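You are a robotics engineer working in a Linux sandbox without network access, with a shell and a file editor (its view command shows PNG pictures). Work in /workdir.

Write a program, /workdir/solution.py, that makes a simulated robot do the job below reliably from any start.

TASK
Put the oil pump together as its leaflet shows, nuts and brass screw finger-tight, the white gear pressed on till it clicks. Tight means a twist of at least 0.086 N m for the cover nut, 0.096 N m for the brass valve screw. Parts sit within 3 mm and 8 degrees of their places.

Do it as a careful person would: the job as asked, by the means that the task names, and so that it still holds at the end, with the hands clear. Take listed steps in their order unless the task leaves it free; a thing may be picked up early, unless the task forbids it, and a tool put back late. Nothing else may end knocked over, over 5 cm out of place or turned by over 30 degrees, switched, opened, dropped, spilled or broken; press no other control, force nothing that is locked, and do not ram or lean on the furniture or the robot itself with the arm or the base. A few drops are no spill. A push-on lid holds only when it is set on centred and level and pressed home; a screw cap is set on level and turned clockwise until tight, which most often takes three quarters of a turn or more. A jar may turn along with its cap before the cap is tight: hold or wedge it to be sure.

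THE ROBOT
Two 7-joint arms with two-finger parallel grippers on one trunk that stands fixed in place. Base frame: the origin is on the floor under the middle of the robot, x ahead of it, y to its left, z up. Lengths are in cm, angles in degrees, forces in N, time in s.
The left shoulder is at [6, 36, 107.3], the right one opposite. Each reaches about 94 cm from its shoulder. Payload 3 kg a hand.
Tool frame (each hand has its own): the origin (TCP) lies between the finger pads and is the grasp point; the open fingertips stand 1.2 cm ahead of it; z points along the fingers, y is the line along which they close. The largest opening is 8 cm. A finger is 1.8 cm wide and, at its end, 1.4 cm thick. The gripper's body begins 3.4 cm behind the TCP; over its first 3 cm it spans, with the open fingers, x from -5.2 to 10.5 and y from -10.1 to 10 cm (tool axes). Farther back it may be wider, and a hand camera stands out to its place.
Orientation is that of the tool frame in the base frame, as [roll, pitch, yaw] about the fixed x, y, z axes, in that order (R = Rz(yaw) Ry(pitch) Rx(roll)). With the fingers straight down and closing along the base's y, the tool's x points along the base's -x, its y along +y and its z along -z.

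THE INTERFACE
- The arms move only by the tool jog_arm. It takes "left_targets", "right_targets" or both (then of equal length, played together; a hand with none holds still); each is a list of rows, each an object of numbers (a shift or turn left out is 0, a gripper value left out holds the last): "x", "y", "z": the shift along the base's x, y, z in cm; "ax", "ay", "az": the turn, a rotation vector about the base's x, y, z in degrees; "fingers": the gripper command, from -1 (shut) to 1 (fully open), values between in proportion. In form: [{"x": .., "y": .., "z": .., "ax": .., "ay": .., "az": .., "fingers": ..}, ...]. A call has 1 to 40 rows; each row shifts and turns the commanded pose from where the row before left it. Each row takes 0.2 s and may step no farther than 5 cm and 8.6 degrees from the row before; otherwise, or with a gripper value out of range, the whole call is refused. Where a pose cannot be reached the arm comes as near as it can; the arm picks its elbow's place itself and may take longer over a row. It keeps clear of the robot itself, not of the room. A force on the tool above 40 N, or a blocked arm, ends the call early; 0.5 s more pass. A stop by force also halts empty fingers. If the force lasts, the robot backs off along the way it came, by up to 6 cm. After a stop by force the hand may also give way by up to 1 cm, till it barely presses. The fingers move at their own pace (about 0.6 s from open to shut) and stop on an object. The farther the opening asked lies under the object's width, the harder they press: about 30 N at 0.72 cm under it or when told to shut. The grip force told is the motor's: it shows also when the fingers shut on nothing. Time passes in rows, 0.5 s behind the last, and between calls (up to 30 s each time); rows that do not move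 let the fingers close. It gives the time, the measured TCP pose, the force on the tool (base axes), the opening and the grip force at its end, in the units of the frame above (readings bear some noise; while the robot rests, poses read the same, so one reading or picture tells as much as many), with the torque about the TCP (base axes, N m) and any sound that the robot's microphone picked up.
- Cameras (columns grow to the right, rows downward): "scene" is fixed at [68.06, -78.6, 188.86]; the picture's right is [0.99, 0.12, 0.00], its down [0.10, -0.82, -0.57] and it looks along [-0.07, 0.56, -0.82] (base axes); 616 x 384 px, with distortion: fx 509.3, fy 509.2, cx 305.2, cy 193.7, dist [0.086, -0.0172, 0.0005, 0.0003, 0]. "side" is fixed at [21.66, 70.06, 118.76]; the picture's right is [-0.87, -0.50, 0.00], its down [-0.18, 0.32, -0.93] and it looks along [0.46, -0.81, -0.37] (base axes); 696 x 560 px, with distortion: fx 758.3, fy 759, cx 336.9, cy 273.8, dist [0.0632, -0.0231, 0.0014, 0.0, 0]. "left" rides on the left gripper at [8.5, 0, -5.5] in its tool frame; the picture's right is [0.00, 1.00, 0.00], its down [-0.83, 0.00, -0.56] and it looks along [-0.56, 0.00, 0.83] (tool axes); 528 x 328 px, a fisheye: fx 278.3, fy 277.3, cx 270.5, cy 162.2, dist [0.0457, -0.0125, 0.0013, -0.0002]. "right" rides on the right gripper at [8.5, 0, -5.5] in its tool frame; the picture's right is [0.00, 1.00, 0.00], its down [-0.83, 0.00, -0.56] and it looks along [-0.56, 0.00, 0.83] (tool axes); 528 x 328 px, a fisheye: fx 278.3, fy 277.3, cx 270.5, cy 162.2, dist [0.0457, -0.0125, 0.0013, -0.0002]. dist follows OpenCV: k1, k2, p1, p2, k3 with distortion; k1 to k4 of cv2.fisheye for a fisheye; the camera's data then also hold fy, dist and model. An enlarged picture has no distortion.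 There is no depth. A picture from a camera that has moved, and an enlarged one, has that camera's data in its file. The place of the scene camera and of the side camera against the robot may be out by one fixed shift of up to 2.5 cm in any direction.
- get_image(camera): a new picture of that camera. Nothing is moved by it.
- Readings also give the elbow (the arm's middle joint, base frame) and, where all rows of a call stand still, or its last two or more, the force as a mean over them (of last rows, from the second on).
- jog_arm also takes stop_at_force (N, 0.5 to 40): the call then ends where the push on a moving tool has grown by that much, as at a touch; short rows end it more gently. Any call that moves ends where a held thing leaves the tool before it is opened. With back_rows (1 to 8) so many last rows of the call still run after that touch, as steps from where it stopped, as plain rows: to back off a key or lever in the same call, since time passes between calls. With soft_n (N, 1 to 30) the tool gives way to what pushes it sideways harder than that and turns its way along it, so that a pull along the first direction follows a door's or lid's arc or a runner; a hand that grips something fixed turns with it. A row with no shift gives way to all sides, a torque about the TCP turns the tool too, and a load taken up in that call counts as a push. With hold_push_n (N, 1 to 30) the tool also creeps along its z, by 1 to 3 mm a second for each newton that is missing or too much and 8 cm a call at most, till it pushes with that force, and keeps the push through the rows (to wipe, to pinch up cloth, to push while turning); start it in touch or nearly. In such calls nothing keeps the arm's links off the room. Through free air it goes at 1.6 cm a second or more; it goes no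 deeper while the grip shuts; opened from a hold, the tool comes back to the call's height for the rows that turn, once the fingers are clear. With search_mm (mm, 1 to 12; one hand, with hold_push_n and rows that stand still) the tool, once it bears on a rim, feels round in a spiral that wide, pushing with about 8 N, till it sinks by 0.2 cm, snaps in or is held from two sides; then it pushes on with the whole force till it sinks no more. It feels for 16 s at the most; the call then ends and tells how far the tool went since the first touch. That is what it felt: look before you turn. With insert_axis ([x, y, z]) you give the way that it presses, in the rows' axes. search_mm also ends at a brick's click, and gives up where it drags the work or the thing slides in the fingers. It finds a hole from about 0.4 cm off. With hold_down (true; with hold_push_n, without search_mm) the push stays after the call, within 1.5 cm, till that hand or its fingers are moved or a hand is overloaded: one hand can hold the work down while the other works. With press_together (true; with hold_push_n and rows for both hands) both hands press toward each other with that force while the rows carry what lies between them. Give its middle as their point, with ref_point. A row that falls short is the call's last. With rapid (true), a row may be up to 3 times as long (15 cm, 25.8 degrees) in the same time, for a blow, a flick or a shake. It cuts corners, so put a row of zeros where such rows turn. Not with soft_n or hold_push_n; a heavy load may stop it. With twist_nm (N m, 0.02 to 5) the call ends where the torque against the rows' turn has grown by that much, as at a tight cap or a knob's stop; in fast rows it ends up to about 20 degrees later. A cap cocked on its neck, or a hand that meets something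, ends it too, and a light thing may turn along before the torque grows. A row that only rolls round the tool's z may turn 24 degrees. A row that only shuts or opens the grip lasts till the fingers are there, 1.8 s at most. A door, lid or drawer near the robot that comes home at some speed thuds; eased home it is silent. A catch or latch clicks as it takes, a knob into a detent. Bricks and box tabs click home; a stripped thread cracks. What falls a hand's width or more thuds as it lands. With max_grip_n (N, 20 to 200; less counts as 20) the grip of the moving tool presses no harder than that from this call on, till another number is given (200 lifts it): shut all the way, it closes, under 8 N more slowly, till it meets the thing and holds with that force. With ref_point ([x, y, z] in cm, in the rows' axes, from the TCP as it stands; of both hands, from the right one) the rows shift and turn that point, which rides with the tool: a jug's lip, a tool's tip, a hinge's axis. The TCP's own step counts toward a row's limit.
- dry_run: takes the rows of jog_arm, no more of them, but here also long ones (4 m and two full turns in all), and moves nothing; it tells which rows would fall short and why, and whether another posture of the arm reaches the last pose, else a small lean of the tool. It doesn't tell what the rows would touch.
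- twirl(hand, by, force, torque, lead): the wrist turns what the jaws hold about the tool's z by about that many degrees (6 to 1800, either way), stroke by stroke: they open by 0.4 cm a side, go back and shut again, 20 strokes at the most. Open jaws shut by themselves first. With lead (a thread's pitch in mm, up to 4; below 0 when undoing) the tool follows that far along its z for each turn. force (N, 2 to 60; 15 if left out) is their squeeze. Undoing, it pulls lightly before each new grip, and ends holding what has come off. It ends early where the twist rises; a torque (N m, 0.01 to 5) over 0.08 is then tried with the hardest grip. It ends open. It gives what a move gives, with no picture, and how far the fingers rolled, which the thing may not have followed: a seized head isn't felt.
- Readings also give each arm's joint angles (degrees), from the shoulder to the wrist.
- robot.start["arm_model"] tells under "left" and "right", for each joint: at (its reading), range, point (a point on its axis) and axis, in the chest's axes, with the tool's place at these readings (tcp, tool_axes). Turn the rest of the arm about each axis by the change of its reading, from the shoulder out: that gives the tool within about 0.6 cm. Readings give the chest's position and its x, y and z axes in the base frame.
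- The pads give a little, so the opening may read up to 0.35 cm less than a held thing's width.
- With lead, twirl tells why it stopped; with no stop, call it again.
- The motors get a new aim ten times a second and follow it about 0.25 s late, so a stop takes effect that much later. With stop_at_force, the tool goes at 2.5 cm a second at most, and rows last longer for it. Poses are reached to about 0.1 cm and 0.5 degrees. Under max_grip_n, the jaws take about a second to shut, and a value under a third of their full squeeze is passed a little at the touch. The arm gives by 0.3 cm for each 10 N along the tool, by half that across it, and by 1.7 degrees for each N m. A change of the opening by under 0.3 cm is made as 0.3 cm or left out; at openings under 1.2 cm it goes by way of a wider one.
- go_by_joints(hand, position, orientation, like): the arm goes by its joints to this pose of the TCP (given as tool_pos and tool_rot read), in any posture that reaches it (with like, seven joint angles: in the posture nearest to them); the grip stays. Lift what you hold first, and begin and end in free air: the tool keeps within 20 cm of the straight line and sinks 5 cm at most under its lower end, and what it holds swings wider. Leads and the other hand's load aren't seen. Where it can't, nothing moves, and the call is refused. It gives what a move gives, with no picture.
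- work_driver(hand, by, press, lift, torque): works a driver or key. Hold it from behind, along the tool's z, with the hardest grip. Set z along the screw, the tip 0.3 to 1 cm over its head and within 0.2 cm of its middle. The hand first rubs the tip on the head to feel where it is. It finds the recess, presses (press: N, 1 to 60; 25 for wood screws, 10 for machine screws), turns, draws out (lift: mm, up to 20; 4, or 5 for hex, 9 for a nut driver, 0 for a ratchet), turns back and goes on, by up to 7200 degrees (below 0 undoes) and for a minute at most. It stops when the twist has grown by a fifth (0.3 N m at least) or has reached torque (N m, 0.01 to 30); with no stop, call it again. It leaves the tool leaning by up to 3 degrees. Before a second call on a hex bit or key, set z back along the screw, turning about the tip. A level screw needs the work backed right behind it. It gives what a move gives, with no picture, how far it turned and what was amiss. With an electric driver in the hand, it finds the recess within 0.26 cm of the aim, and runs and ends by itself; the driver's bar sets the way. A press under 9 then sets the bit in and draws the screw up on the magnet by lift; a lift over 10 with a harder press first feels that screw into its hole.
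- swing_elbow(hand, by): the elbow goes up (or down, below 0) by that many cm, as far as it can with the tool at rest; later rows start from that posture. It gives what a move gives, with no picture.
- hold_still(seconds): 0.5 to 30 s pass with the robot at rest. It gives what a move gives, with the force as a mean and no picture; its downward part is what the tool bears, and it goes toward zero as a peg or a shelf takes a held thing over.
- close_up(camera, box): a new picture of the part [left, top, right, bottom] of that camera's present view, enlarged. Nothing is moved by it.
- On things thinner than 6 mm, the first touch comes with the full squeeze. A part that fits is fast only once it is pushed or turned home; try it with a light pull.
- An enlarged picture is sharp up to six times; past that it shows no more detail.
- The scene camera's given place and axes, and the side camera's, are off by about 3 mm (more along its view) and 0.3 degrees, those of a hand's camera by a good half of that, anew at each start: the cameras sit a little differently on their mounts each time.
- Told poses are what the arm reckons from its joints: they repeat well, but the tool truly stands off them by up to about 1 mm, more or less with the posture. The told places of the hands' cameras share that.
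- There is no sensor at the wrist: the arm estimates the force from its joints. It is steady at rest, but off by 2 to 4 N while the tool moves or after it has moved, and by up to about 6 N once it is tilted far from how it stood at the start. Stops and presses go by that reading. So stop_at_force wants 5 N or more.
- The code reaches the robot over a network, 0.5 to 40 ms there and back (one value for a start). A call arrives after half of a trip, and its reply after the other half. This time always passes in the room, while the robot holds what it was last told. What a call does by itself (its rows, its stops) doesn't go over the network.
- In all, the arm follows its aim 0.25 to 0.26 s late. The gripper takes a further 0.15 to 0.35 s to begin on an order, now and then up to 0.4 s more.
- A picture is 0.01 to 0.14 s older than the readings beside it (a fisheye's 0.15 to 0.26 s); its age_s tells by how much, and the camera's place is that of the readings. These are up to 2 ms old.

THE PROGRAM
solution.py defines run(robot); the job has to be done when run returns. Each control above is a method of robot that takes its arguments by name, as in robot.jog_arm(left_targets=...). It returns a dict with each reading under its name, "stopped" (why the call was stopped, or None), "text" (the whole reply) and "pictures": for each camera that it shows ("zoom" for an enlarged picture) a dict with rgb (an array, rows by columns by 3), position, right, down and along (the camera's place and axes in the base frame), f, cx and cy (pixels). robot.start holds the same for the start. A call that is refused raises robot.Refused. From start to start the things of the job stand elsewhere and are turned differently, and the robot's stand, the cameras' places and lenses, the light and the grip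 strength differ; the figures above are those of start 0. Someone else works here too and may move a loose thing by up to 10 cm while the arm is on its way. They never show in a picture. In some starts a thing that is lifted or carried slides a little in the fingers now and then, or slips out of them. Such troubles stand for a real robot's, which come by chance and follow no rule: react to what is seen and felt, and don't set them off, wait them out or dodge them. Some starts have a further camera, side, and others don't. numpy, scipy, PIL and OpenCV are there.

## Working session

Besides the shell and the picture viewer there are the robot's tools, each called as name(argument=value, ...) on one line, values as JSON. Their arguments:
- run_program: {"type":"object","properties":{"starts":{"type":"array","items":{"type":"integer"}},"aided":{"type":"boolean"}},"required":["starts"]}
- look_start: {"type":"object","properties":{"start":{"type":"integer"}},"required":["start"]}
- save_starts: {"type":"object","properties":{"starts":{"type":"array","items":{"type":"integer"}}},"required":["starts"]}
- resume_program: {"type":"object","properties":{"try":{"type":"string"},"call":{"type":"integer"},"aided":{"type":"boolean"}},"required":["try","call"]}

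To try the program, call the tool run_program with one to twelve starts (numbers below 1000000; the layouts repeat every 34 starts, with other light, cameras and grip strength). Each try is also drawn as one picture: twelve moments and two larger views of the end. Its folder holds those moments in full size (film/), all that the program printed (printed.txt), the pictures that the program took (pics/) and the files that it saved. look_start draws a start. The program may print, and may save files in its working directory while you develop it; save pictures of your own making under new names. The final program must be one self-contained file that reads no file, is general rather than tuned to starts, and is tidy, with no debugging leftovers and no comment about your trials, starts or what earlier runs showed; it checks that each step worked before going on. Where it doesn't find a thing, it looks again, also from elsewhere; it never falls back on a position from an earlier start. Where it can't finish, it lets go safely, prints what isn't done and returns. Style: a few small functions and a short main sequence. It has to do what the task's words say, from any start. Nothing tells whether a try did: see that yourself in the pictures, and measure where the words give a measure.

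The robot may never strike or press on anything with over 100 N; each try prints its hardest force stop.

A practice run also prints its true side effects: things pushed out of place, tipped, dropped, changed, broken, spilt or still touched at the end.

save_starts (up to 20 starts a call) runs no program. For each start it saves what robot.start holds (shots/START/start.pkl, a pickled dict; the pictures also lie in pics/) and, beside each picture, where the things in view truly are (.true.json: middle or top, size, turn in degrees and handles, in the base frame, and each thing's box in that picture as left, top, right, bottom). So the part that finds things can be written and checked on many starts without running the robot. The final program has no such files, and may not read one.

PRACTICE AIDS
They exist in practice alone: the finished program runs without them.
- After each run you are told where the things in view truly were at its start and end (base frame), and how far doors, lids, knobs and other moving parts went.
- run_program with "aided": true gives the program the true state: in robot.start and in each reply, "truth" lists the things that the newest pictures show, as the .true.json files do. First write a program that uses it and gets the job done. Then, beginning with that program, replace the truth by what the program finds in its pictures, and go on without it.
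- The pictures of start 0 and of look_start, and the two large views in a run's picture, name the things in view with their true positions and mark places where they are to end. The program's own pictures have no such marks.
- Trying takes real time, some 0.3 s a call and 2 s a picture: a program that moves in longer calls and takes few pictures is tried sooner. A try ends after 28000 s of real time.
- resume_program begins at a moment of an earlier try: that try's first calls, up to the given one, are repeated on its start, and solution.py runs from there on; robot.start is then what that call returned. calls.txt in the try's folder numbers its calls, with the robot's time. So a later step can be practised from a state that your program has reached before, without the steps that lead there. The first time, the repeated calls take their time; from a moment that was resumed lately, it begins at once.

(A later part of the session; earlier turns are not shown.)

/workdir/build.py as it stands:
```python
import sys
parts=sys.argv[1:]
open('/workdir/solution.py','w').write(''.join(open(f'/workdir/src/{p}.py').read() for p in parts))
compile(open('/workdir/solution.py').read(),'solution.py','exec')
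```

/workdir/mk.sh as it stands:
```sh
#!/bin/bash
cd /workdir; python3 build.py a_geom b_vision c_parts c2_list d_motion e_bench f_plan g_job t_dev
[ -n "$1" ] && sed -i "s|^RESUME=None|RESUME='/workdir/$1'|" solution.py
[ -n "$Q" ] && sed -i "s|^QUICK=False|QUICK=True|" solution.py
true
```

```bash
cd /workdir && cat src/a_geom.py src/b_vision.py src/c_parts.py src/c2_list.py
```

```text
from dataclasses import dataclass
from functools import cached_property
from itertools import product

import cv2
import numpy as np
from scipy.ndimage import maximum_filter1d
from scipy.spatial.transform import Rotation

# ---------------------------------------------------------------- poses (4 x 4, cm and degrees)

UP = np.array([0., 0., 1.])


def pose(at=(0, 0, 0), turn=(0, 0, 0)):
    """The pose at a point, turned by a rotation vector."""
    T = np.eye(4)
    T[:3, :3] = cv2.Rodrigues(np.radians(np.array(turn, float)))[0]
    T[:3, 3] = at
    return T


def spin(degrees):
    return pose(turn=(0, 0, degrees))


def raised(T, by):
    return pose((0, 0, by)) @ T


def inv(T):
    return np.linalg.inv(T)


def carry(T, points):
    """The points as they lie when their frame is at the pose, or at each of many poses."""
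    return np.asarray(points) @ T[..., :3, :3].swapaxes(-1, -2) + (T[:3, 3] if T.ndim == 2 else T[:, None, :3, 3])


def turn_between(A, B):
    """The rotation vector, in base axes, that turns A into B."""
    return Rotation.from_matrix(B[:3, :3] @ A[:3, :3].T).as_rotvec(degrees=True)


def apart(A, B):
    """How far two poses differ, in cm; twenty degrees count as one."""
    return np.linalg.norm(A[:3, 3] - B[:3, 3]) + np.linalg.norm(turn_between(A, B)) / 20


def tilt(T):
    return np.degrees(np.arccos(np.clip(T[..., 2, 2], -1, 1)))


def heading(T):
    return np.degrees(np.arctan2(T[..., 1, 0] - T[..., 0, 1], T[..., 0, 0] + T[..., 1, 1]))


def wrap(degrees, period=360):
    return (degrees + period / 2) % period - period / 2


def unit(v):
    return v / np.maximum(np.linalg.norm(v, axis=-1, keepdims=True), 1e-9)


def lattice(*axes):
    return np.stack(np.meshgrid(*axes, indexing='ij'), -1)


# ---------------------------------------------------------------- shapes, built of bevelled prisms

ANGLES = np.radians(np.arange(360))
RAYS = np.stack([np.cos(ANGLES), np.sin(ANGLES)], 1)


def disc(diameter):
    return np.full(360, diameter / 2)


def polygon(sides, across_flats):
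    """A regular polygon with a flat facing x."""
    return across_flats / 2 / np.cos(wrap(ANGLES, 2 * np.pi / sides))


def hull(*circles):
    """The convex hull of circles (x, y, radius)."""
    support = np.max([RAYS @ (x, y) + r for x, y, r in circles], 0)
    return np.min(support / np.maximum(RAYS @ RAYS.T, 1e-6), 1)


def slab(x, y, corner=0.):
    return hull(*[(i * (x / 2 - corner), j * (y / 2 - corner), corner) for i in (-1, 1) for j in (-1, 1)])


def lobed(count, *harmonics):
    """An outline with one of its lobes toward x."""
    return sum(a * np.cos(k * count * ANGLES) for k, a in enumerate(harmonics))


class Prism:
    """An outline (its radius at each degree) drawn out along z: a solid, or a hole in the solids."""

    def __init__(self, radii, z0, z1, bevel=(0, 0), at=(0, 0), hole=False):
        self.radii, self.z0, self.z1, self.bevel, self.hole = radii, z0, z1, bevel, hole
        self.at = np.array(at, float)
        self.outline = radii[:, None] * RAYS + self.at
        self.tangent = unit(np.roll(self.outline, -1, 0) - np.roll(self.outline, 1, 0))
        self.normal = self.tangent[:, ::-1] * (1, -1)
        self.slant = (-1 if hole else 1) / np.maximum((self.normal * RAYS).sum(1), .5)

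    def contains(self, p, slack):
        x, y, z = p[:, 0] - self.at[0], p[:, 1] - self.at[1], p[:, 2]
        rho = np.hypot(x, y)
        inside = (z > self.z0 - slack) & (z < self.z1 + slack) & (rho < self.radii.max() + .3)
        near = np.flatnonzero(inside)
        i = np.rint(np.degrees(np.arctan2(y[near], x[near]))).astype(int) % 360
        cut = np.maximum(self.bevel[0] - (z[near] - self.z0), self.bevel[1] - (self.z1 - z[near])).clip(0)
        inside[near] = rho[near] < self.radii[i] - cut * self.slant[i] + slack * np.abs(self.slant[i])
        return inside

    def rims(self, spacing):
        """Points and tangents along the edges of both ends."""
        run = np.cumsum(np.linalg.norm(self.outline - np.roll(self.outline, 1, 0), axis=1))
        i = np.unique(np.searchsorted(run, np.arange(0, run[-1], spacing)))
        low, high = self.bevel
        for z, cut in sorted({(self.z0, low), (self.z0 + low, 0), (self.z1 - high, 0), (self.z1, high)}):
            xy = self.outline[i] - (cut * self.slant[i])[:, None] * RAYS[i]
            yield np.c_[xy, np.full(len(i), z), self.tangent[i], np.zeros(len(i))]

    def flanks(self, eye, spacing):
        """Points and tangents along the lines where the side turns away from the eye."""
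        facing = ((eye[:2] - self.outline) * self.normal).sum(1) > 0
        z = np.arange(self.z0 + self.bevel[0] + spacing / 2, self.z1 - self.bevel[1], spacing)
        for i in np.flatnonzero(facing != np.roll(facing, 1)):
            yield np.c_[np.tile(self.outline[i], (len(z), 1)), z, np.tile(UP, (len(z), 1))]


class Shape:
    """Solid prisms less the holes that follow them, and further edges given as lines (from, to)."""

    def __init__(self, *prisms, spacing=.1, lines=()):
        self.prisms, self.spacing = prisms, spacing
        rims = [rim for p in prisms for rim in p.rims(spacing)]
        for a, b in np.array(lines, float):
            count = int(np.linalg.norm(b - a) / spacing) + 1
            rims.append(np.c_[np.linspace(a, b, count), np.tile(unit(b - a), (count, 1))])
        self.rims = np.concatenate(rims)
        self.box = np.array([self.rims[:, :3].min(0), self.rims[:, :3].max(0)])
        self.middle, self.size = self.box.mean(0), np.ptp(self.box, axis=0).max()

    def contains(self, points, slack=-.012):
        inside = np.zeros(len(points), bool)
        for p in self.prisms:
            if p.hole:
                inside[inside] = ~p.contains(points[inside], -slack)
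            else:
                inside |= p.contains(points, slack)
        return inside

    def hides(self, points, eye):
        way = unit(eye - points) + 1e-9
        walls = (self.box[:, None] - points) / way
        near, far = walls.min(0).max(1).clip(.04), walls.max(0).min(1)
        hidden = near < far
        steps = near[hidden, None] + (far - near)[hidden, None] * np.linspace(0, 1, 14) ** 2
        rays = points[hidden, None] + way[hidden, None] * steps[..., None]
        hidden[hidden] = self.contains(rays.reshape(-1, 3)).reshape(-1, 14).any(1)
        return hidden

    def edges(self, eye, stride=1):
        """The edge points and tangents seen from the eye, all in the shape's own frame."""
        flanks = [line for p in self.prisms for line in p.flanks(eye, self.spacing)]
        edges = np.concatenate([self.rims] + flanks)[::stride]
        return edges[~self.hides(edges[:, :3], eye)]


class Assembly:
    """Shapes that are fixed to each other, each given with its pose."""

    def __init__(self, members):
        self.members = members

    def edges(self, eye, stride=1):
        found = []
        for shape, T in self.members:
            edges = shape.edges(carry(inv(T), eye), stride)
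            edges = np.c_[carry(T, edges[:, :3]), edges[:, 3:] @ T[:3, :3].T]
            for other, C in self.members:
                if C is not T:
                    edges = edges[~other.hides(carry(inv(C), edges[:, :3]), carry(inv(C), eye))]
            found.append(edges)
        return np.concatenate(found)


# ---------------------------------------------------------------- fitting shapes to pictures

class View:
    """An enlarged (distortion-free) picture with its camera's pose and its colour gradients."""

    def __init__(self, picture, camera, covers=()):
        self.camera = camera
        self.f, self.centre = picture['f'], np.array([picture['cx'], picture['cy']])
        self.rgb, self.covers = picture['rgb'], list(covers)
        smooth = cv2.GaussianBlur(np.sqrt(self.rgb.astype(np.float32) + 6), (0, 0), .9)
        self.gx, self.gy = (cv2.Sobel(smooth, -1, *d, scale=1 / 8) for d in ((1, 0), (0, 1)))

    @property
    def eye(self):
        return self.camera[:3, 3]

    def pixels(self, points):
        p = (points - self.eye) @ self.camera[:3, :3]
        return self.f * p[..., :2] / p[..., 2:] + self.centre

    def point(self, pixel, z):
        """The point at height z that is seen at this pixel."""
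        ray = self.camera[:3, :3] @ np.r_[(pixel - self.centre) / self.f, 1]
        return self.eye + ray * (z - self.eye[2]) / ray[2]

    def sample(self, image, points):
        return cv2.remap(image, self.pixels(points).astype(np.float32), None, cv2.INTER_LINEAR)

    def scale(self, point):
        """Pixels to the centimetre at this point."""
        return self.f / np.linalg.norm(point - self.eye)

    def sees(self, points):
        pixels = self.pixels(points)
        seen = ((pixels > 3) & (pixels < np.array(self.rgb.shape[1::-1]) - 4)).all(1)
        seen &= (points - self.eye) @ self.camera[:3, 2] > 0
        for shape, T in self.covers:
            seen[seen] = ~shape.hides(carry(inv(T), points[seen]), carry(inv(T), self.eye))
        return seen

    def edges(self, shape, T, stride=1, whole=False):
        """The points of the shape's visible edges, their pixels and their normals in the picture."""
        edges = shape.edges(carry(inv(T), self.eye), stride)
        points, tangents = carry(T, edges[:, :3]), edges[:, 3:] @ T[:3, :3].T
        pixels = self.pixels(points)
        along = unit(self.pixels(points + .01 * tangents) - pixels)
        seen = slice(None) if whole else self.sees(points)
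        return points[seen], pixels[seen], along[seen, ::-1] * (1, -1)

    def patch(self, shape, T):
        """The pixels within the shape's outer bounds."""
        mask, points = np.zeros(self.rgb.shape[:2], np.uint8), carry(T, shape.rims[:, :3])
        if ((points - self.eye) @ self.camera[:3, 2]).min() > 1:
            cv2.fillConvexPoly(mask, cv2.convexHull(self.pixels(points).astype(np.int32)), 1)
        return mask > 0

    def tint(self, shape, T):
        r, g, b = self.rgb[self.patch(shape, T)].T + 4.
        shares = {'blue': np.mean((b > 1.4 * r) & (b > 1.15 * g)), 'brass': np.mean((r > 2 * b) & (r > g)), None: .33}
        return max(shares, key=shares.get)

    @cached_property
    def tensor(self):
        return [(a * b).sum(2) for a, b in ((self.gx, self.gx), (self.gy, self.gy), (self.gx, self.gy))]

    @cached_property
    def gaps(self):
        """For each of eight directions, how far each pixel is from an edge that runs that way."""
        xx, yy, xy = self.tensor
        angle, steep = np.arctan2(2 * xy, xx - yy) / 2, np.sqrt(xx + yy) * 100
        least = max(10, 2.5 * np.median(steep))
        slopes = [(steep * part(angle)).astype(np.int16) for part in (np.cos, np.sin)]
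        lines = cv2.Canny(*slopes, least, 1.6 * least, L2gradient=True) > 0
        others = [~lines | (np.abs(wrap(np.degrees(angle) - k * 22.5, 180)) > 20) for k in range(8)]
        return np.array([cv2.distanceTransform(other.astype(np.uint8), cv2.DIST_L2, 3) for other in others])

    def corners(self, blur):
        """How strongly edges of different directions meet near each pixel."""
        xx, yy, xy = (cv2.GaussianBlur(t, (0, 0), blur) for t in self.tensor)
        return np.sqrt(((xx + yy) / 2 - np.hypot((xx - yy) / 2, xy)).clip(0))

    def crossings(self, pixels, normals, reach):
        """The offsets and strengths of the picture's edges that cross each normal."""
        s = np.arange(-int(reach) - 2, int(reach) + 3, dtype=float)
        at = (pixels[:, None] + s[:, None] * normals[:, None]).astype(np.float32)
        gx, gy = (cv2.remap(g, at, None, cv2.INTER_LINEAR) for g in (self.gx, self.gy))
        nx, ny = normals[:, :1, None], normals[:, 1:, None]
        across, along = np.linalg.norm(gx * nx + gy * ny, axis=2), np.linalg.norm(gx * ny - gy * nx, axis=2)
        a, g, b = across[:, :-2], across[:, 1:-1], across[:, 2:]
        peak = (g > a) & (g >= b) & (g > 2 * along[:, 1:-1])
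        return s[1:-1] + peak * .5 * (a - b) / np.minimum(a - 2 * g + b, -1e-6), peak * g ** 2 / (g ** 2 + .15 ** 2)


def agreement(shape, T, view):
    """How much of the shape's outline the picture shows, with all directions counting alike: 0 to 1."""
    _, pixels, normals = view.edges(shape, T)
    if len(pixels) < 5:
        return 0
    offsets, strengths = view.crossings(pixels, normals, 4)
    hits = (strengths * np.exp(-.5 * (offsets / 1.3) ** 2)).max(1)
    direction = (np.degrees(np.arctan2(*normals.T)) // 30).astype(int) % 6
    weights = 1 / (np.bincount(direction)[direction] + .03 * len(hits))
    return np.average(hits, weights=weights) * len(hits) / (len(hits) + 20)


def pulls(offsets, strengths, moved, width):
    """Where the nearby edges draw each outline point, and how surely."""
    w = strengths * np.exp(-.5 * ((offsets - moved[:, None]) / width) ** 2)
    total = w.sum(1)
    return (w * offsets).sum(1) / (total + 1e-9), total / (total + .15)


def refine(shape, T, views, slack, coarse=.1, frame=np.eye(4)):
    """Slides the shape onto the pictures' edges, which at first draw it from about coarse (cm). It may
    stray from its pose by about slack: cm along and degrees about the frame's x, y and z."""
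    prior, axes, firmness = T, frame[:3, :3], np.diag(1 / np.array(slack, float) ** 2)
    for blur in [coarse / 2 ** k for k in range(5) if coarse / 2 ** k > .02] + [0]:
        rows = []
        for view in views:
            points, pixels, normals = view.edges(shape, T, 2 if blur > .04 else 1)
            if len(points):
                width = max(blur * view.scale(T[:3, 3]), .9)
                moves = [np.tile(a, (len(points), 1)) for a in axes.T]
                moves += [np.radians(np.cross(a, points - T[:3, 3])) for a in axes.T]
                J = np.stack([((view.pixels(points + .01 * m) - pixels) * normals).sum(1) * 100 for m in moves], 1)
                rows.append((J, width, *view.crossings(pixels, normals, 3 * width)))
        strayed, step = np.r_[T[:3, 3] - prior[:3, 3], turn_between(prior, T)].reshape(2, 3) @ axes, np.zeros(6)
        for _ in range(8):
            A, b = firmness.copy(), -firmness @ strayed.ravel()
            for J, width, offsets, strengths in rows:
                aim, sure = pulls(offsets, strengths, J @ step, width)
                weighted = J.T * sure / (10 * width ** 2)
                A, b = A + weighted @ J, b + weighted @ aim
            step = np.linalg.solve(A, b)
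        T = pose(T[:3, 3] + axes @ step[:3], axes @ step[3:]) @ pose(-T[:3, 3]) @ T
    return T


def best_fit(shape, poses, views, slack, coarse=.1, frame=np.eye(4)):
    """The best score and pose reached from any of the poses. As one ring is easily taken for the next, it
    also tries from just above and below in the last picture."""
    def best(starts, blur, bonus):
        fits = [refine(shape, T, views, slack, blur, frame) for T in starts]
        return max(((np.mean([agreement(shape, T, v) for v in views]) + bonus, T) for T in fits), key=lambda f: f[0])

    first = best(poses, coarse, 0)
    down, normal = views[-1].camera[:3, 1], frame[:3, 2]
    shift = .18 * unit(down - normal * (normal @ down))
    return max(first, best([poses[0], pose(shift) @ first[1], pose(-shift) @ first[1]], .04, -.03), key=lambda f: f[0])


def search(shape, poses, view, reach, blur, taken=()):
    """Shifts the shape across the picture from each pose, by up to reach, heedless of the edges of things
    that are taken already. Gives the best places first."""
    scale = view.scale(poses[0][:3, 3])
    step = max(1, int(blur * scale))
    n = int(reach * scale / step) + 1
    near = np.exp(-.5 * (view.gaps[:, ::step, ::step] / (blur * scale)) ** 2)
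    for thing in taken:
        near[:, view.patch(*thing)[::step, ::step]] = .2
    near = np.pad(near, ((0, 0), (2 * n, 2 * n), (2 * n, 2 * n)), constant_values=.2)
    windows = np.lib.stride_tricks.sliding_window_view(near, (2 * n + 1, 2 * n + 1), (1, 2))
    found = []
    for T in poses:
        _, pixels, normals = view.edges(shape, T, len(shape.rims) // 250 + 1, whole=True)
        column, row = (np.rint(pixels / step).astype(int) + n).clip(0, np.array(windows.shape[2:0:-1]) - 1).T
        direction = np.rint(np.degrees(np.arctan2(normals[:, 1], normals[:, 0])) / 22.5).astype(int) % 8
        scores = windows[direction, row, column].mean(0)
        shift = (np.array(np.unravel_index(scores.argmax(), scores.shape))[::-1] - n) * step
        middle = carry(T, shape.middle)
        found.append((scores.max(), pose(view.point(view.pixels(middle) + shift, middle[2]) - middle) @ T))
    return [T for _, T in sorted(found, key=lambda f: -f[0])]


# ---------------------------------------------------------------- the pump's parts (origin: the middle of the foot)

TABLE, MAT = 74., 75.2
POCKET, VALVE, STUDS = (0, .256), (0, -5.), ((-3.6, 0), (3.6, 0))
FLOOR, FLANGE, TOWER, STUD_TOP, SHAFT_TOP = 2.6, 4.02, 5.85, 6.1, 7.45
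FLANGE_OUTLINE = hull((0, 0, 2.8), *[(x, -POCKET[1], 1) for x, _ in STUDS])
TEETH = np.interp(np.abs(wrap(np.arange(360), 15)), (2.3, 5.8), (2.5, 2.15))

BODY = Shape(Prism(FLANGE_OUTLINE, 2.55, FLANGE, (0, .06), POCKET), Prism(FLANGE_OUTLINE, 1.2, 2.55, at=POCKET),
             Prism(disc(4.29), FLOOR, FLANGE, (0, .05), POCKET, hole=True), Prism(disc(.8), 1.3, FLOOR, hole=True),
             *[Prism(disc(.76), FLANGE, STUD_TOP, at=stud) for stud in STUDS],
             Prism(disc(2.4), 1.2, TOWER, (0, .06), VALVE), Prism(disc(1.28), 1.3, TOWER, (0, .1), VALVE, hole=True),
             Prism(slab(11.2, 14.6, .8), 0, 1.2, (0, .05), (0, -.8)))
OUTER = Shape(Prism(disc(4.2), 0, 1.4, (.04, .04)), Prism(lobed(5, 1.52, .217, -.007), 0, 1.4, (.04, .04), hole=True))
INNER = Shape(Prism(lobed(4, 1.2, .218), 0, 1.4, (.04, .04)), Prism(polygon(4, .89), 0, 1.4, (.04, .04), hole=True),
              spacing=.07)
SHAFT = Shape(Prism(disc(.77), 0, 1.52), Prism(polygon(4, .75), 1.52, 2.93), Prism(disc(1.19), 2.93, 4.85, (.08, .08)),
              Prism(disc(1), 4.85, 6.25, (0, .1)), spacing=.05)
HOLDER = Shape(Prism(disc(2.6), 0, 1, (0, .03)), Prism(disc(1.04), 0, 1, hole=True))
COVER = Shape(Prism(hull((0, 0, 2.7), *[(x, y, 1) for x, y in STUDS]), 0, .9, (.06, .06)),
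              Prism(disc(2.4), .9, 1.7, (0, .05)), Prism(disc(1.29), 0, 1.7, (0, .05), hole=True),
              *[Prism(disc(.88), 0, .9, (0, .06), stud, hole=True) for stud in STUDS])
NUT = Shape(Prism(disc(1.7), 0, .235, (.04, .04)), Prism(polygon(6, 1.3), .235, 1.13, (0, .06)),
            Prism(disc(.86), 0, 1.13, (.06, .06), hole=True), spacing=.05)
GEAR = Shape(Prism(TEETH, 0, .85), Prism(disc(2.3), .85, 1.38, (0, .04)),
             Prism(disc(1.06), 0, 1.38, (.04, .04), hole=True))
PLUNGER = Shape(Prism(disc(1.2), 0, 1.8, (.1, .1)), spacing=.04)
SPRING = Shape(Prism(disc(1.2), 0, 1.9), Prism(disc(.93), 0, 1.9, hole=True), spacing=.04)
SCREW = Shape(Prism(disc(1.25), 0, .66), Prism(disc(2.08), .66, .83, (.04, .04)),
              Prism(polygon(6, 1.9), .83, 1.85, (0, .087)), spacing=.05)

PAD = Shape(Prism(slab(20, 62, .3), TABLE - MAT, 0), spacing=.3)
EASEL = Shape(*[Prism(slab(19.3 - .577 * z, 42), z, z + 1.4, at=(9.65 + .289 * z, 0)) for z in range(26)], spacing=5)
PRINT = Shape(lines=np.array([((u, y), (v, w)) for u, v, y, w in
                              [(0, 20, y, y) for y in (-21, -10.1, 0, 10.1, 21)] +
                              [(u, u, -20, 20) for u in (0, 9.55, 18.4)] +
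                              [(1.4, 8, y, y) for y in (-10.5, -19.5)] + [(u, u, -10.7, -19.3) for u in (1.2, 8.1)]])
              @ [[.5, 0, .866], [0, 1, 0]] + (0, 0, .4), spacing=.3)


@dataclass(eq=False)
class Part:
    name: str
    shape: Shape
    period: int                # the turn after which it looks the same; 0 if round
    seat: tuple                # where its foot belongs, in the body's frame
    key: int                   # its heading there, where that matters
    mouth: float               # the height of its foot where it meets its close fit
    entered: float             # the height of its foot when it has been put in
    holds: tuple               # how far down on it the fingertips may reach and its width there, the best first
    flats: int = 0             # the turn from one pair of faces to the next; 0 if it is held by a round part
    waist: float = .7          # where it is held when it lies on its side
    grip: int = 200
    pitch: float = 0
    two_way: bool = False      # either end may be up; such parts drop home by themselves
    tint: str = None
    pose: np.ndarray = None    # as last seen; once fitted, in the body's frame
    view: View = None          # the picture that it was last seen in
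    fitted: bool = False


def leaflet():
    """The parts in the order of the leaflet's steps."""
    relief = dict(key=None, mouth=TOWER, entered=TOWER - .8, holds=((1, 1.2), (1.35, 1.2)), waist=.9, grip=20)
    return [
        Part('outer rotor', OUTER, 72, (*POCKET, FLOOR), -90, FLANGE, FLANGE - .45, ((.65, 4.2),), two_way=True),
        Part('inner rotor', INNER, 90, (0, 0, FLOOR), 0, FLANGE, FLANGE - .45, ((.65, 2.3),), 90, two_way=True,
             tint='brass'),
        Part('shaft', SHAFT, 90, (0, 0, 1.2), 0, FLANGE, 1.2, ((5.1, 1),), waist=5.5),
        Part('cover', COVER, 180, (0, 0, FLANGE), 0, STUD_TOP, FLANGE, ((1.02, 2.4),)),
        *[Part('cover nut', NUT, 60, (*stud, 4.9), None, STUD_TOP, 5.64, ((.35, 1.3),), 60, .2, pitch=.125)
          for stud in STUDS],
        Part('drive gear', GEAR, 15, (0, 0, 6.08), None, SHAFT_TOP, 6.3, ((.25, 5), (.95, 2.3))),
        Part('relief plunger', PLUNGER, 0, (*VALVE, 1.4), **relief, two_way=True),
        Part('relief spring', SPRING, 0, (*VALVE, 3.2), **relief, two_way=True, tint='blue'),
        Part('valve screw', SCREW, 60, (*VALVE, 5.28), None, TOWER, 5.78, ((.98, 1.9), (1.3, 1.9)), 60, 1.2, 22, .125,
             tint='brass')]
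```

```bash
cd /workdir && cat src/t_dev.py mv.sh m.py lay.py ed.py; nproc
```

```text
import pickle, time, re, os, traceback, functools
np.set_printoptions(precision=3, suppress=True, linewidth=200)
LOG=open('log.txt','w',buffering=1); ST=dict(n=0,t=0,k=0,depth=0,last=None,t0=time.time())
RESUME=None
_print=print
def print(*a,**k):
    if k or 'done' in a[0] or 'assembled' in a[0] or 'Error' in a[0]: _print(*a,**k)
    else: log('SAYS',a[0][:150])
def log(*a): print('#%d t%.0f r%.0f'%(ST['n'],ST['t'],time.time()-ST['t0']),' '*ST['depth'],*a,file=LOG)
def P(T): return 'None' if T is None else '%s h%.1f t%.1f'%(T[:3,3].round(2),heading(T),tilt(T))
def PT(T): return '%s y%.0f l%.0f'%(T[:3,3].round(2),heading(T@DOWN),tilt(T@DOWN))
def keep(view,name,items=(),raw=True):
    im=view.rgb[:,:,::-1].copy()
    for (shape,T),col in zip(items,((0,0,255),(255,0,255),(0,255,255))*9):
        if T is None: continue
        cov=view.covers; view.covers=[c for c in cov if c[0] is not shape]
        for u in view.edges(shape,T)[1]: cv2.circle(im,tuple(np.rint(u*8).astype(int).tolist()),4,col,-1,cv2.LINE_AA,3)
        view.covers=cov
    ST['k']+=1; f='%04d_%d_%s'%(ST['n'],ST['k'],name.replace(' ','_'))
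    cv2.imwrite(f+'.jpg',im)
    pickle.dump(dict(png=cv2.imencode('.png',view.rgb)[1],f=view.f,cx=view.centre[0],cy=view.centre[1],camera=view.camera,poses=[T for s,T in items],tool=view.covers[0][1] if view.covers else None),open(f+'.pkl','wb'))
class Spy:
    def __init__(s,robot): s.r=robot; s.start=robot.start; s.Refused=robot.Refused
    def __getattr__(s,name):
        def call(**k):
            r=getattr(s.r,name)(**k); ST['n']+=1; ST['t']=r.get('t',ST['t'])
            extra=[l for l in r['text'].split('\n') if not re.match(r'(t|left_|right_|chest)[a-z_ ]*:',l) and l.strip() and 'joints allow' not in l]
            if name not in('close_up','get_image'):
                h='left' if 'left_targets' in k else 'right'
                line=' '.join(map(str,(name,h[0],len(k.get(h+'_targets',())),{a:b for a,b in k.items() if 'targets' not in a},r.get(h+'_tool_pos'),r.get(h+'_tool_rot'),'F',r.get(h+'_wrist_force'),'T',r.get(h+'_torque'),'w',r.get(h+'_gripper_width'),r.get(h+'_joint angles'),extra)))
                print('#%d t%.1f'%(ST['n'],ST['t']),line,file=CALLS)
                if extra: log('   !',name,r.get(h+'_tool_pos'),r.get(h+'_wrist_force'),[re.sub('; the commanded.*|the force on the tool changed by as much as was asked','',e) for e in extra])
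            return r
        return call
CALLS=open('moves.txt','w',buffering=1)
def trace(cls,name,after=None,before=None):
    f=getattr(cls,name)
    def g(self,*a,**k):
        pre=before(self,*a) if before else None
        ST['depth']+=1
        try: r=f(self,*a,**k)
        except Trouble as e:
            if not hasattr(e,'seen'):
                e.seen=1; log('TROUBLE in',name,e)
                if ST['last']: keep(ST['last'],'trouble')
            raise
        finally: ST['depth']-=1
        if after: after(self,r,pre,*a)
        return r
    setattr(cls,name,g)
def _last(self,r,pre,*a): ST['last']=r
trace(Hand,'look',_last)
def _ag(shape,T,v):
    cov=v.covers; v.covers=[c for c in cov if c[0] is not shape]; a=agreement(shape,T,v); v.covers=cov; return '%.2f'%a
trace(Hand,'calibrate',lambda s,r,p:log('mount',s.side,(s.mount@inv(CAMERA))[:3,3],turn_between(CAMERA,s.mount)))
trace(Scout,'survey',lambda s,r,p:[log('found',q.name,P(q.pose),q.pose is not None and (keep(q.view,'found',[(q.shape,q.pose)]) or _ag(q.shape,q.pose,q.view))) for q in s.bench.parts if not q.fitted],lambda s:log('survey'))
trace(Scout,'overview',lambda s,r,p:log('overview',P(s.bench.body)))
trace(Scout,'second_look',lambda s,r,p,part,T,v:(log('second',part.name,P(T),'>',P(r[1]),'%.2f'%r[0]),keep(r[2],'second',[(part.shape,r[1])])))
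trace(Scout,'inspect',lambda s,r,p,part:(log('inspect',part.name,P(part.pose),part.pose[:3,3]-p[:3,3],r,_ag(part.shape,part.pose,part.view)),keep(part.view,'inspect',[(part.shape,part.pose)])),lambda s,part:part.pose)
trace(Planner,'fetch',lambda s,r,p:log('plan %.1f'%r.cost,r.hand.side,'direct' if r.direct else 'STAGE t%.0f'%tilt(r.goal),'w%.1f'%r.width,PT(s.part.pose@r.grasp),'>',PT((s.bench.body@r.goal if r.direct else r.goal)@r.grasp),'margin',s.margin))
trace(Planner,'strokes',lambda s,r,p:log('strokes',r[0].side,PT(r[1]),r[2:]))
trace(Fitter,'grasp',lambda s,r,p,part,plan:(log('grasped w',s.hand.width,'two-view',part.pose[:3,3]-p[:3,3],_ag(part.shape,part.pose,ST['last'])),keep(ST['last'],'grasp',[(part.shape,part.pose)])),lambda s,part,plan:part.pose)
trace(Fitter,'watch',lambda s,r,p,*a:(log('watch held',s.held[:3,3]-p[0][:3,3],turn_between(p[0],s.held).round(1),_ag(s.load.shape,s.hand.pose@s.held,r),'body',P(s.bench.body),s.bench.body[:3,3]-p[1][:3,3],_ag(BODY,s.bench.body,r)),keep(r,'watch',[(s.load.shape,s.hand.pose@s.held),(BODY,s.bench.body)])),lambda s,*a:(s.held,s.bench.body))
trace(Fitter,'lower',lambda s,r,p,d:log('lower %.2f short %.2f'%(d,r),'foot',P(inv(s.bench.body)@s.hand.pose@s.held),s.hand.reply[s.hand.side+'_wrist_force']))
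trace(Fitter,'press',lambda s,r,p,part:log('pressed',P(inv(s.bench.body)@s.hand.pose@s.held)))
trace(Fitter,'resists',lambda s,r,p,part,a:log('TIGHT' if r else 'free',P(part.pose),'%.0f'%a,s.hand.width,s.hand.reply[s.hand.side+'_torque']))
trace(Fitter,'measure',lambda s,r,p,part,*a:(log('measure %.2f h%.0f > %.2f h%.0f'%(p[0][2,3],heading(p[0]),part.pose[2,3],heading(part.pose)),r[1],_ag(part.shape,s.bench.place(part),r[0]),'body',(s.bench.body[:3,3]-p[1][:3,3]).round(2),'%.1f'%heading(s.bench.body)),keep(r[0],'measure',[(part.shape,s.bench.place(part)),(BODY,s.bench.body)])),lambda s,part,*a:(part.pose,s.bench.body))
trace(Bench,'locate',lambda s,r,p,v:(log('locate',r,P(s.mat),P(s.body),P(s.easel)),keep(v,'wide',[(PAD,s.mat),(BODY,s.body),(PRINT,s.easel)])))
trace(Bench,'adjust',lambda s,r,p,v:max(apart(p[0],s.mat),apart(p[1],s.easel))>.12 and log('adjust',P(s.mat),P(s.easel)),lambda s,v:(s.mat,s.easel))
trace(Scout,'scan',lambda s,r,p,*a:keep(r[0],'scan'))
def _snap(s,part):
    b=s.bench; log('==== step',b.parts.index(part),part.name,'tries',s.tries)
    pickle.dump(dict(n=ST['n'],mat=b.mat,body=b.body,easel=b.easel,fix=[T for _,T in b.fixtures],parts=[(q.pose,q.fitted,q.view and (dict(rgb=q.view.rgb,f=q.view.f,cx=q.view.centre[0],cy=q.view.centre[1]),q.view.camera) if q.pose is not None and tilt(q.pose)>4 else None) for q in b.parts],mounts=[h.mount for h in s.hands],hand=s.hands.index(s.hand),step=b.parts.index(part)),open('state_%d.pkl'%ST['n'],'wb'))
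trace(Fitter,'fit',None,_snap)
trace(Fitter,'recover',None,lambda s,part:log('RECOVER',s.load and s.load.name,s.hand.width))
trace(Fitter,'check'); trace(Fitter,'tighten'); trace(Fitter,'put_in'); trace(Fitter,'take'); trace(Fitter,'set_down',lambda s,r,p,g:log('set down',P(g)))
def _resume(s,robot):
    d=pickle.load(open(RESUME,'rb')); s.hands=[Hand(robot,x) for x in('left','right')]; s.hand=s.hands[d['hand']]; s.load=s.held=None; s.tries=0; s.mishaps=(Trouble,robot.Refused)
    b=s.bench=Bench(); b.mat,b.body,b.easel=d['mat'],d['body'],d['easel']; b.fixtures=[(HOLDER,T) for T in d['fix']]
    for h,m in zip(s.hands,d['mounts']): h.mount=m
    for q,(T,f,v) in zip(b.parts,d['parts']): q.pose,q.fitted,q.view=T,f,v and View(*v)
    f=Fitter.complete; Fitter.complete=lambda s,part: f(s,part) if b.parts.index(part)>=d['step'] else True
QUICK=False
if QUICK:
    _m,_t,_c=Fitter.turn,Fitter.tighten,Fitter.check
    class _Done(Exception): pass
    def _turn(s,part,*a,**k):
        _m(s,part,*a,**k); part.n=getattr(part,'n',0)+1
        if part.n>3: raise _Done
    def _tighten(s,part):
        try: _t(s,part)
        except _Done: s.let_go()
    Fitter.turn,Fitter.tighten,Fitter.check=_turn,_tighten,lambda s,part: s.measure(part) if part.pitch else _c(s,part)
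_run=run
def run(robot):
    if RESUME: Scout.__init__=_resume; ST['n']=int(RESUME.split('_')[-1][:-4])
    try: _run(Spy(robot))
    except Exception: log(traceback.format_exc()); print(traceback.format_exc()[-700:])
    log('END')
#!/bin/bash
awk -v a=$2 -v b=$3 '{n=substr($1,2)+0} n>=a&&n<=b' /workdir/runs/$1/moves.txt | sed -E "s/jog_arm //; s/'stop_at_force'/saf/; s/\[[-0-9., ]*\] \[\]$//; s/, /,/g" | cut -c1-${W:-150}
import sys,glob,os
from mont import *
cols,d=int(sys.argv[1]),sys.argv[2]
fs=[]
for p in sys.argv[3:]: fs+=sorted(glob.glob(f'runs/{d}/{p}*.jpg'))
ims=[]
for f in fs:
    i=cv2.imread(f); cv2.putText(i,f.split('/')[-1][:-4],(4,16),0,.55,(0,255,255),1); ims.append(i)
sz=int(os.environ.get('SZ',500))
mont(ims,cols,'v/a.png',(sz,sz))
import json,glob,numpy as np
L={}
for s in range(34):
    d={}
    for f in glob.glob(f'shots/{s}/pics/*.true.json'):
        j=json.load(open(f))
        for t in (j if isinstance(j,list) else j.get('things',j)):
            d[(t['name'],tuple(t['centre']))]=t
    L[s]=list(d.values())
def centre(s):
    ts=L[s]
    sh=[t for t in ts if t['name']=='pump shaft']
    bo=[t for t in ts if t['name']=='oil pump body']
    return np.array(bo[0]['centre']) if bo else np.array(sh[0]['centre'])-(1.3,26.5,0)
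if __name__=='__main__':
    import cv2
    col={'blue relief spring':(255,0,0),'brass valve screw':(0,140,255),'cover nut':(0,0,0),'inner rotor':(0,170,170),'outer rotor':(200,0,200),'pump cover':(130,130,130),'relief plunger':(200,170,0),'white drive gear':(0,0,255)}
    k=22; im=np.full((36*k,84*k,3),255,np.uint8)
    px=lambda x,y:(int((42-y)*k),int((18-x)*k))
    for s,ts in L.items():
        c=centre(s)
        for t in ts:
            if t['name'] in col:
                p=np.array(t['centre'])-c
                cv2.circle(im,px(*p[:2]),int(min(t['size'][:2])/2*k),col[t['name']],4 if t['tilt']>3 else 1,cv2.LINE_AA)
                u=px(*p[:2]); cv2.putText(im,str(s),(u[0]-8,u[1]+4),0,.4,col[t['name']],1,cv2.LINE_AA)
    cv2.rectangle(im,px(-5.6,-7.3),px(5.6,7.3),(0,0,0),2); cv2.rectangle(im,px(-13,-31),px(7,31),(0,150,0),2); cv2.rectangle(im,px(7.8,-21),px(27,21),(0,0,0),2)
    cv2.imwrite('v/lay.png',im)
    for s in L: print(s,centre(s)[:2],[(t['name'],(np.array(t['centre'])-centre(s))[:2].round(1).tolist(),t['centre'][2],t['tilt']) for t in L[s] if t['name'] in col and t['tilt']>2])
def sub(f,a,b):
    s=open('/workdir/src/'+f).read(); assert s.count(a)==1,(f,a,s.count(a)); open('/workdir/src/'+f,'w').write(s.replace(a,b))
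def between(f,a,b,new):
    s=open('/workdir/src/'+f).read(); i=s.index(a); j=s.index(b,i+1) if b else len(s); open('/workdir/src/'+f,'w').write(s[:i]+new+s[j:])
2
```

```bash
cd /workdir && ./mk.sh && python3 lay.py | cut -c1-260 && python3 -c "import ast;ast.parse(open('solution.py').read())"
```

```text
0 [75.7 -5. ] [('cover nut', [8.0, -30.7], 74.8, 102)]
1 [75.7 -5. ] [('white drive gear', [-7.0, -33.3], 75.3, 15)]
2 [80.7  5. ] []
3 [ 75.7 -10. ] []
4 [ 70.7 -10. ] []
5 [ 70.7 -15. ] []
6 [70.7 -5. ] []
7 [ 80.7 -15. ] [('inner rotor', [8.0, 32.0], 75.1, 90)]
8 [75.7 -5. ] []
9 [70.7 -5. ] []
10 [ 80.7 -10. ] []
11 [75.7 -5. ] []
12 [ 70.7 -10. ] []
13 [ 80.7 -10. ] []
14 [70.7 -5. ] [('outer rotor', [8.7, 25.1], 75.3, 19), ('white drive gear', [-8.8, -32.7], 75.4, 18)]
15 [80.7  5. ] []
16 [70.7 -5. ] []
17 [ 75.7 -10. ] []
18 [ 80.7 -15. ] [('pump cover', [-9.8, -34.0], 75.5, 12)]
19 [75.7 -5. ] [('pump cover', [-0.1, -33.7], 75.5, 11)]
20 [75.7 -5. ] []
21 [ 75.7 -10. ] []
22 [75.7 -5. ] []
23 [ 70.7 -10. ] [('inner rotor', [-15.0, 5.1], 75.1, 90)]
24 [65.7 -5. ] [('relief plunger', [6.9, 32.1], 74.6, 90), ('white drive gear', [-9.8, -33.5], 75.3, 14)]
25 [ 65.7 -10. ] []
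26 [75.7 -5. ] []
27 [ 75.7 -10. ] []
28 [ 80.7 -10. ] []
29 [ 80.7 -10. ] [('outer rotor', [-13.9, 28.8], 75.6, 30)]
30 [80.7  0. ] [('cover nut', [-15.0, -14.6], 74.7, 96)]
31 [70.7 -5. ] [('cover nut', [-15.2, 4.0], 74.7, 101)]
32 [80.7  5. ] [('inner rotor', [-14.2, 0.8], 75.3, 45)]
33 [70.7 -5. ] []
```

run_program(starts=[5,14])

```text
start 5: the program ran to its end; ended at 1120 s after 630 calls; force stops 0; side effects: none; picture: runs/024_start5/film.png
truly, at the start (base frame, cm): outer rotor middle [65.4, 4.9, 75.9], turned -56.0 degrees; inner rotor middle [74.5, 3.8, 75.9], turned -107.0 degrees; pump shaft middle [72.0, 11.5, 78.3], turned -90.0 degrees; pump cover middle [66.2, -31.0, 76.0], turned 76.0 degrees; relief plunger middle [56.7, -5.8, 74.9], turned 133.0 degrees; blue relief spring middle [68.8, 11.5, 76.1], turned 46.0 degrees; cover nut middle [84.0, -43.6, 74.5], turned 115.0 degrees; cover nut middle [58.1, -42.0, 75.7], turned 5.0 degrees; white drive gear middle [66.7, -43.1, 75.9], turned 168.0 degrees; brass valve screw middle [62.2, -9.8, 76.1], turned 79.0 degrees; oil pump body middle [70.7, -15.0, 78.2], turned -90.0 degrees; bucket tappet middle [49.5, -72.5, 75.1], turned -90.0 degrees; bucket tappet middle [43.7, -72.5, 75.1], turned -90.0 degrees; red exhaust camshaft middle [56.8, -76.5, 77.4], turned -90.0 degrees
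truly, at the end (base frame, cm): outer rotor middle [70.6, -14.1, 78.5], turned -92.0 degrees; inner rotor middle [70.6, -14.4, 78.5], turned -91.0 degrees; pump shaft middle [70.6, -14.3, 79.5], turned -91.0 degrees; pump cover middle [70.6, -14.3, 80.0], turned 89.0 degrees; relief plunger middle [70.5, -19.3, 77.5], turned -177.0 degrees; blue relief spring middle [70.5, -19.3, 79.3], turned 93.0 degrees; cover nut middle [74.2, -14.4, 80.6], turned 45.0 degrees; cover nut middle [67.0, -14.2, 80.6], turned -16.0 degrees; white drive gear middle [70.6, -14.3, 81.9], turned 164.0 degrees; brass valve screw middle [70.5, -19.3, 81.4], turned 8.0 degrees; bucket tappet middle [43.7, -72.5, 75.1], turned -90.0 degrees; bucket tappet middle [49.5, -72.5, 75.1], turned -90.0 degrees; red exhaust camshaft middle [56.8, -76.5, 77.4], turned -90.0 degrees
The oil pump is assembled.

start 14: the program ran to its end; ended at 1927 s after 1121 calls; force stops 0; side effects: none; picture: runs/024_start14/film.png
truly, at the start (base frame, cm): outer rotor middle [79.4, 20.1, 75.3], turned 75.0 degrees; inner rotor middle [69.5, 12.3, 75.9], turned -54.0 degrees; pump shaft middle [72.0, 21.5, 78.3], turned -90.0 degrees; pump cover middle [71.9, -23.3, 76.0], turned 163.0 degrees; relief plunger middle [73.6, 29.9, 74.9], turned -26.0 degrees; blue relief spring middle [78.6, 26.8, 74.9], turned -114.0 degrees; cover nut middle [61.6, -17.3, 75.7], turned -30.0 degrees; cover nut middle [74.3, -31.3, 75.7], turned 70.0 degrees; white drive gear middle [61.9, -37.7, 75.4], turned -103.0 degrees; brass valve screw middle [64.0, 16.6, 76.1], turned 81.0 degrees; oil pump body middle [70.7, -5.0, 78.2], turned -90.0 degrees
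truly, at the end (base frame, cm): outer rotor middle [71.0, -4.3, 78.5], turned 51.0 degrees; inner rotor middle [71.0, -4.5, 78.5], turned 177.0 degrees; pump shaft middle [70.9, -4.5, 79.5], turned -93.0 degrees; pump cover middle [71.0, -4.5, 80.0], turned 88.0 degrees; relief plunger middle [70.7, -9.5, 77.5], turned -80.0 degrees; blue relief spring middle [70.7, -9.5, 79.3], turned -166.0 degrees; cover nut middle [74.5, -4.7, 80.6], turned -6.0 degrees; cover nut middle [67.3, -4.3, 80.6], turned 42.0 degrees; white drive gear middle [70.9, -4.5, 81.9], turned -64.0 degrees; brass valve screw middle [70.7, -9.5, 81.4], turned 137.0 degrees; bucket tappet middle [43.7, -62.5, 75.1], turned -90.0 degrees; bucket tappet middle [49.5, -62.5, 75.1], turned -90.0 degrees; red exhaust camshaft middle [56.8, -66.5, 77.4], turned -90.0 degrees; blue inlet camshaft middle [65.2, -66.5, 77.4], turned -90.0 degrees; camshaft rest middle [61.0, -67.3, 75.5], turned -90.0 degrees
The oil pump is assembled.
```

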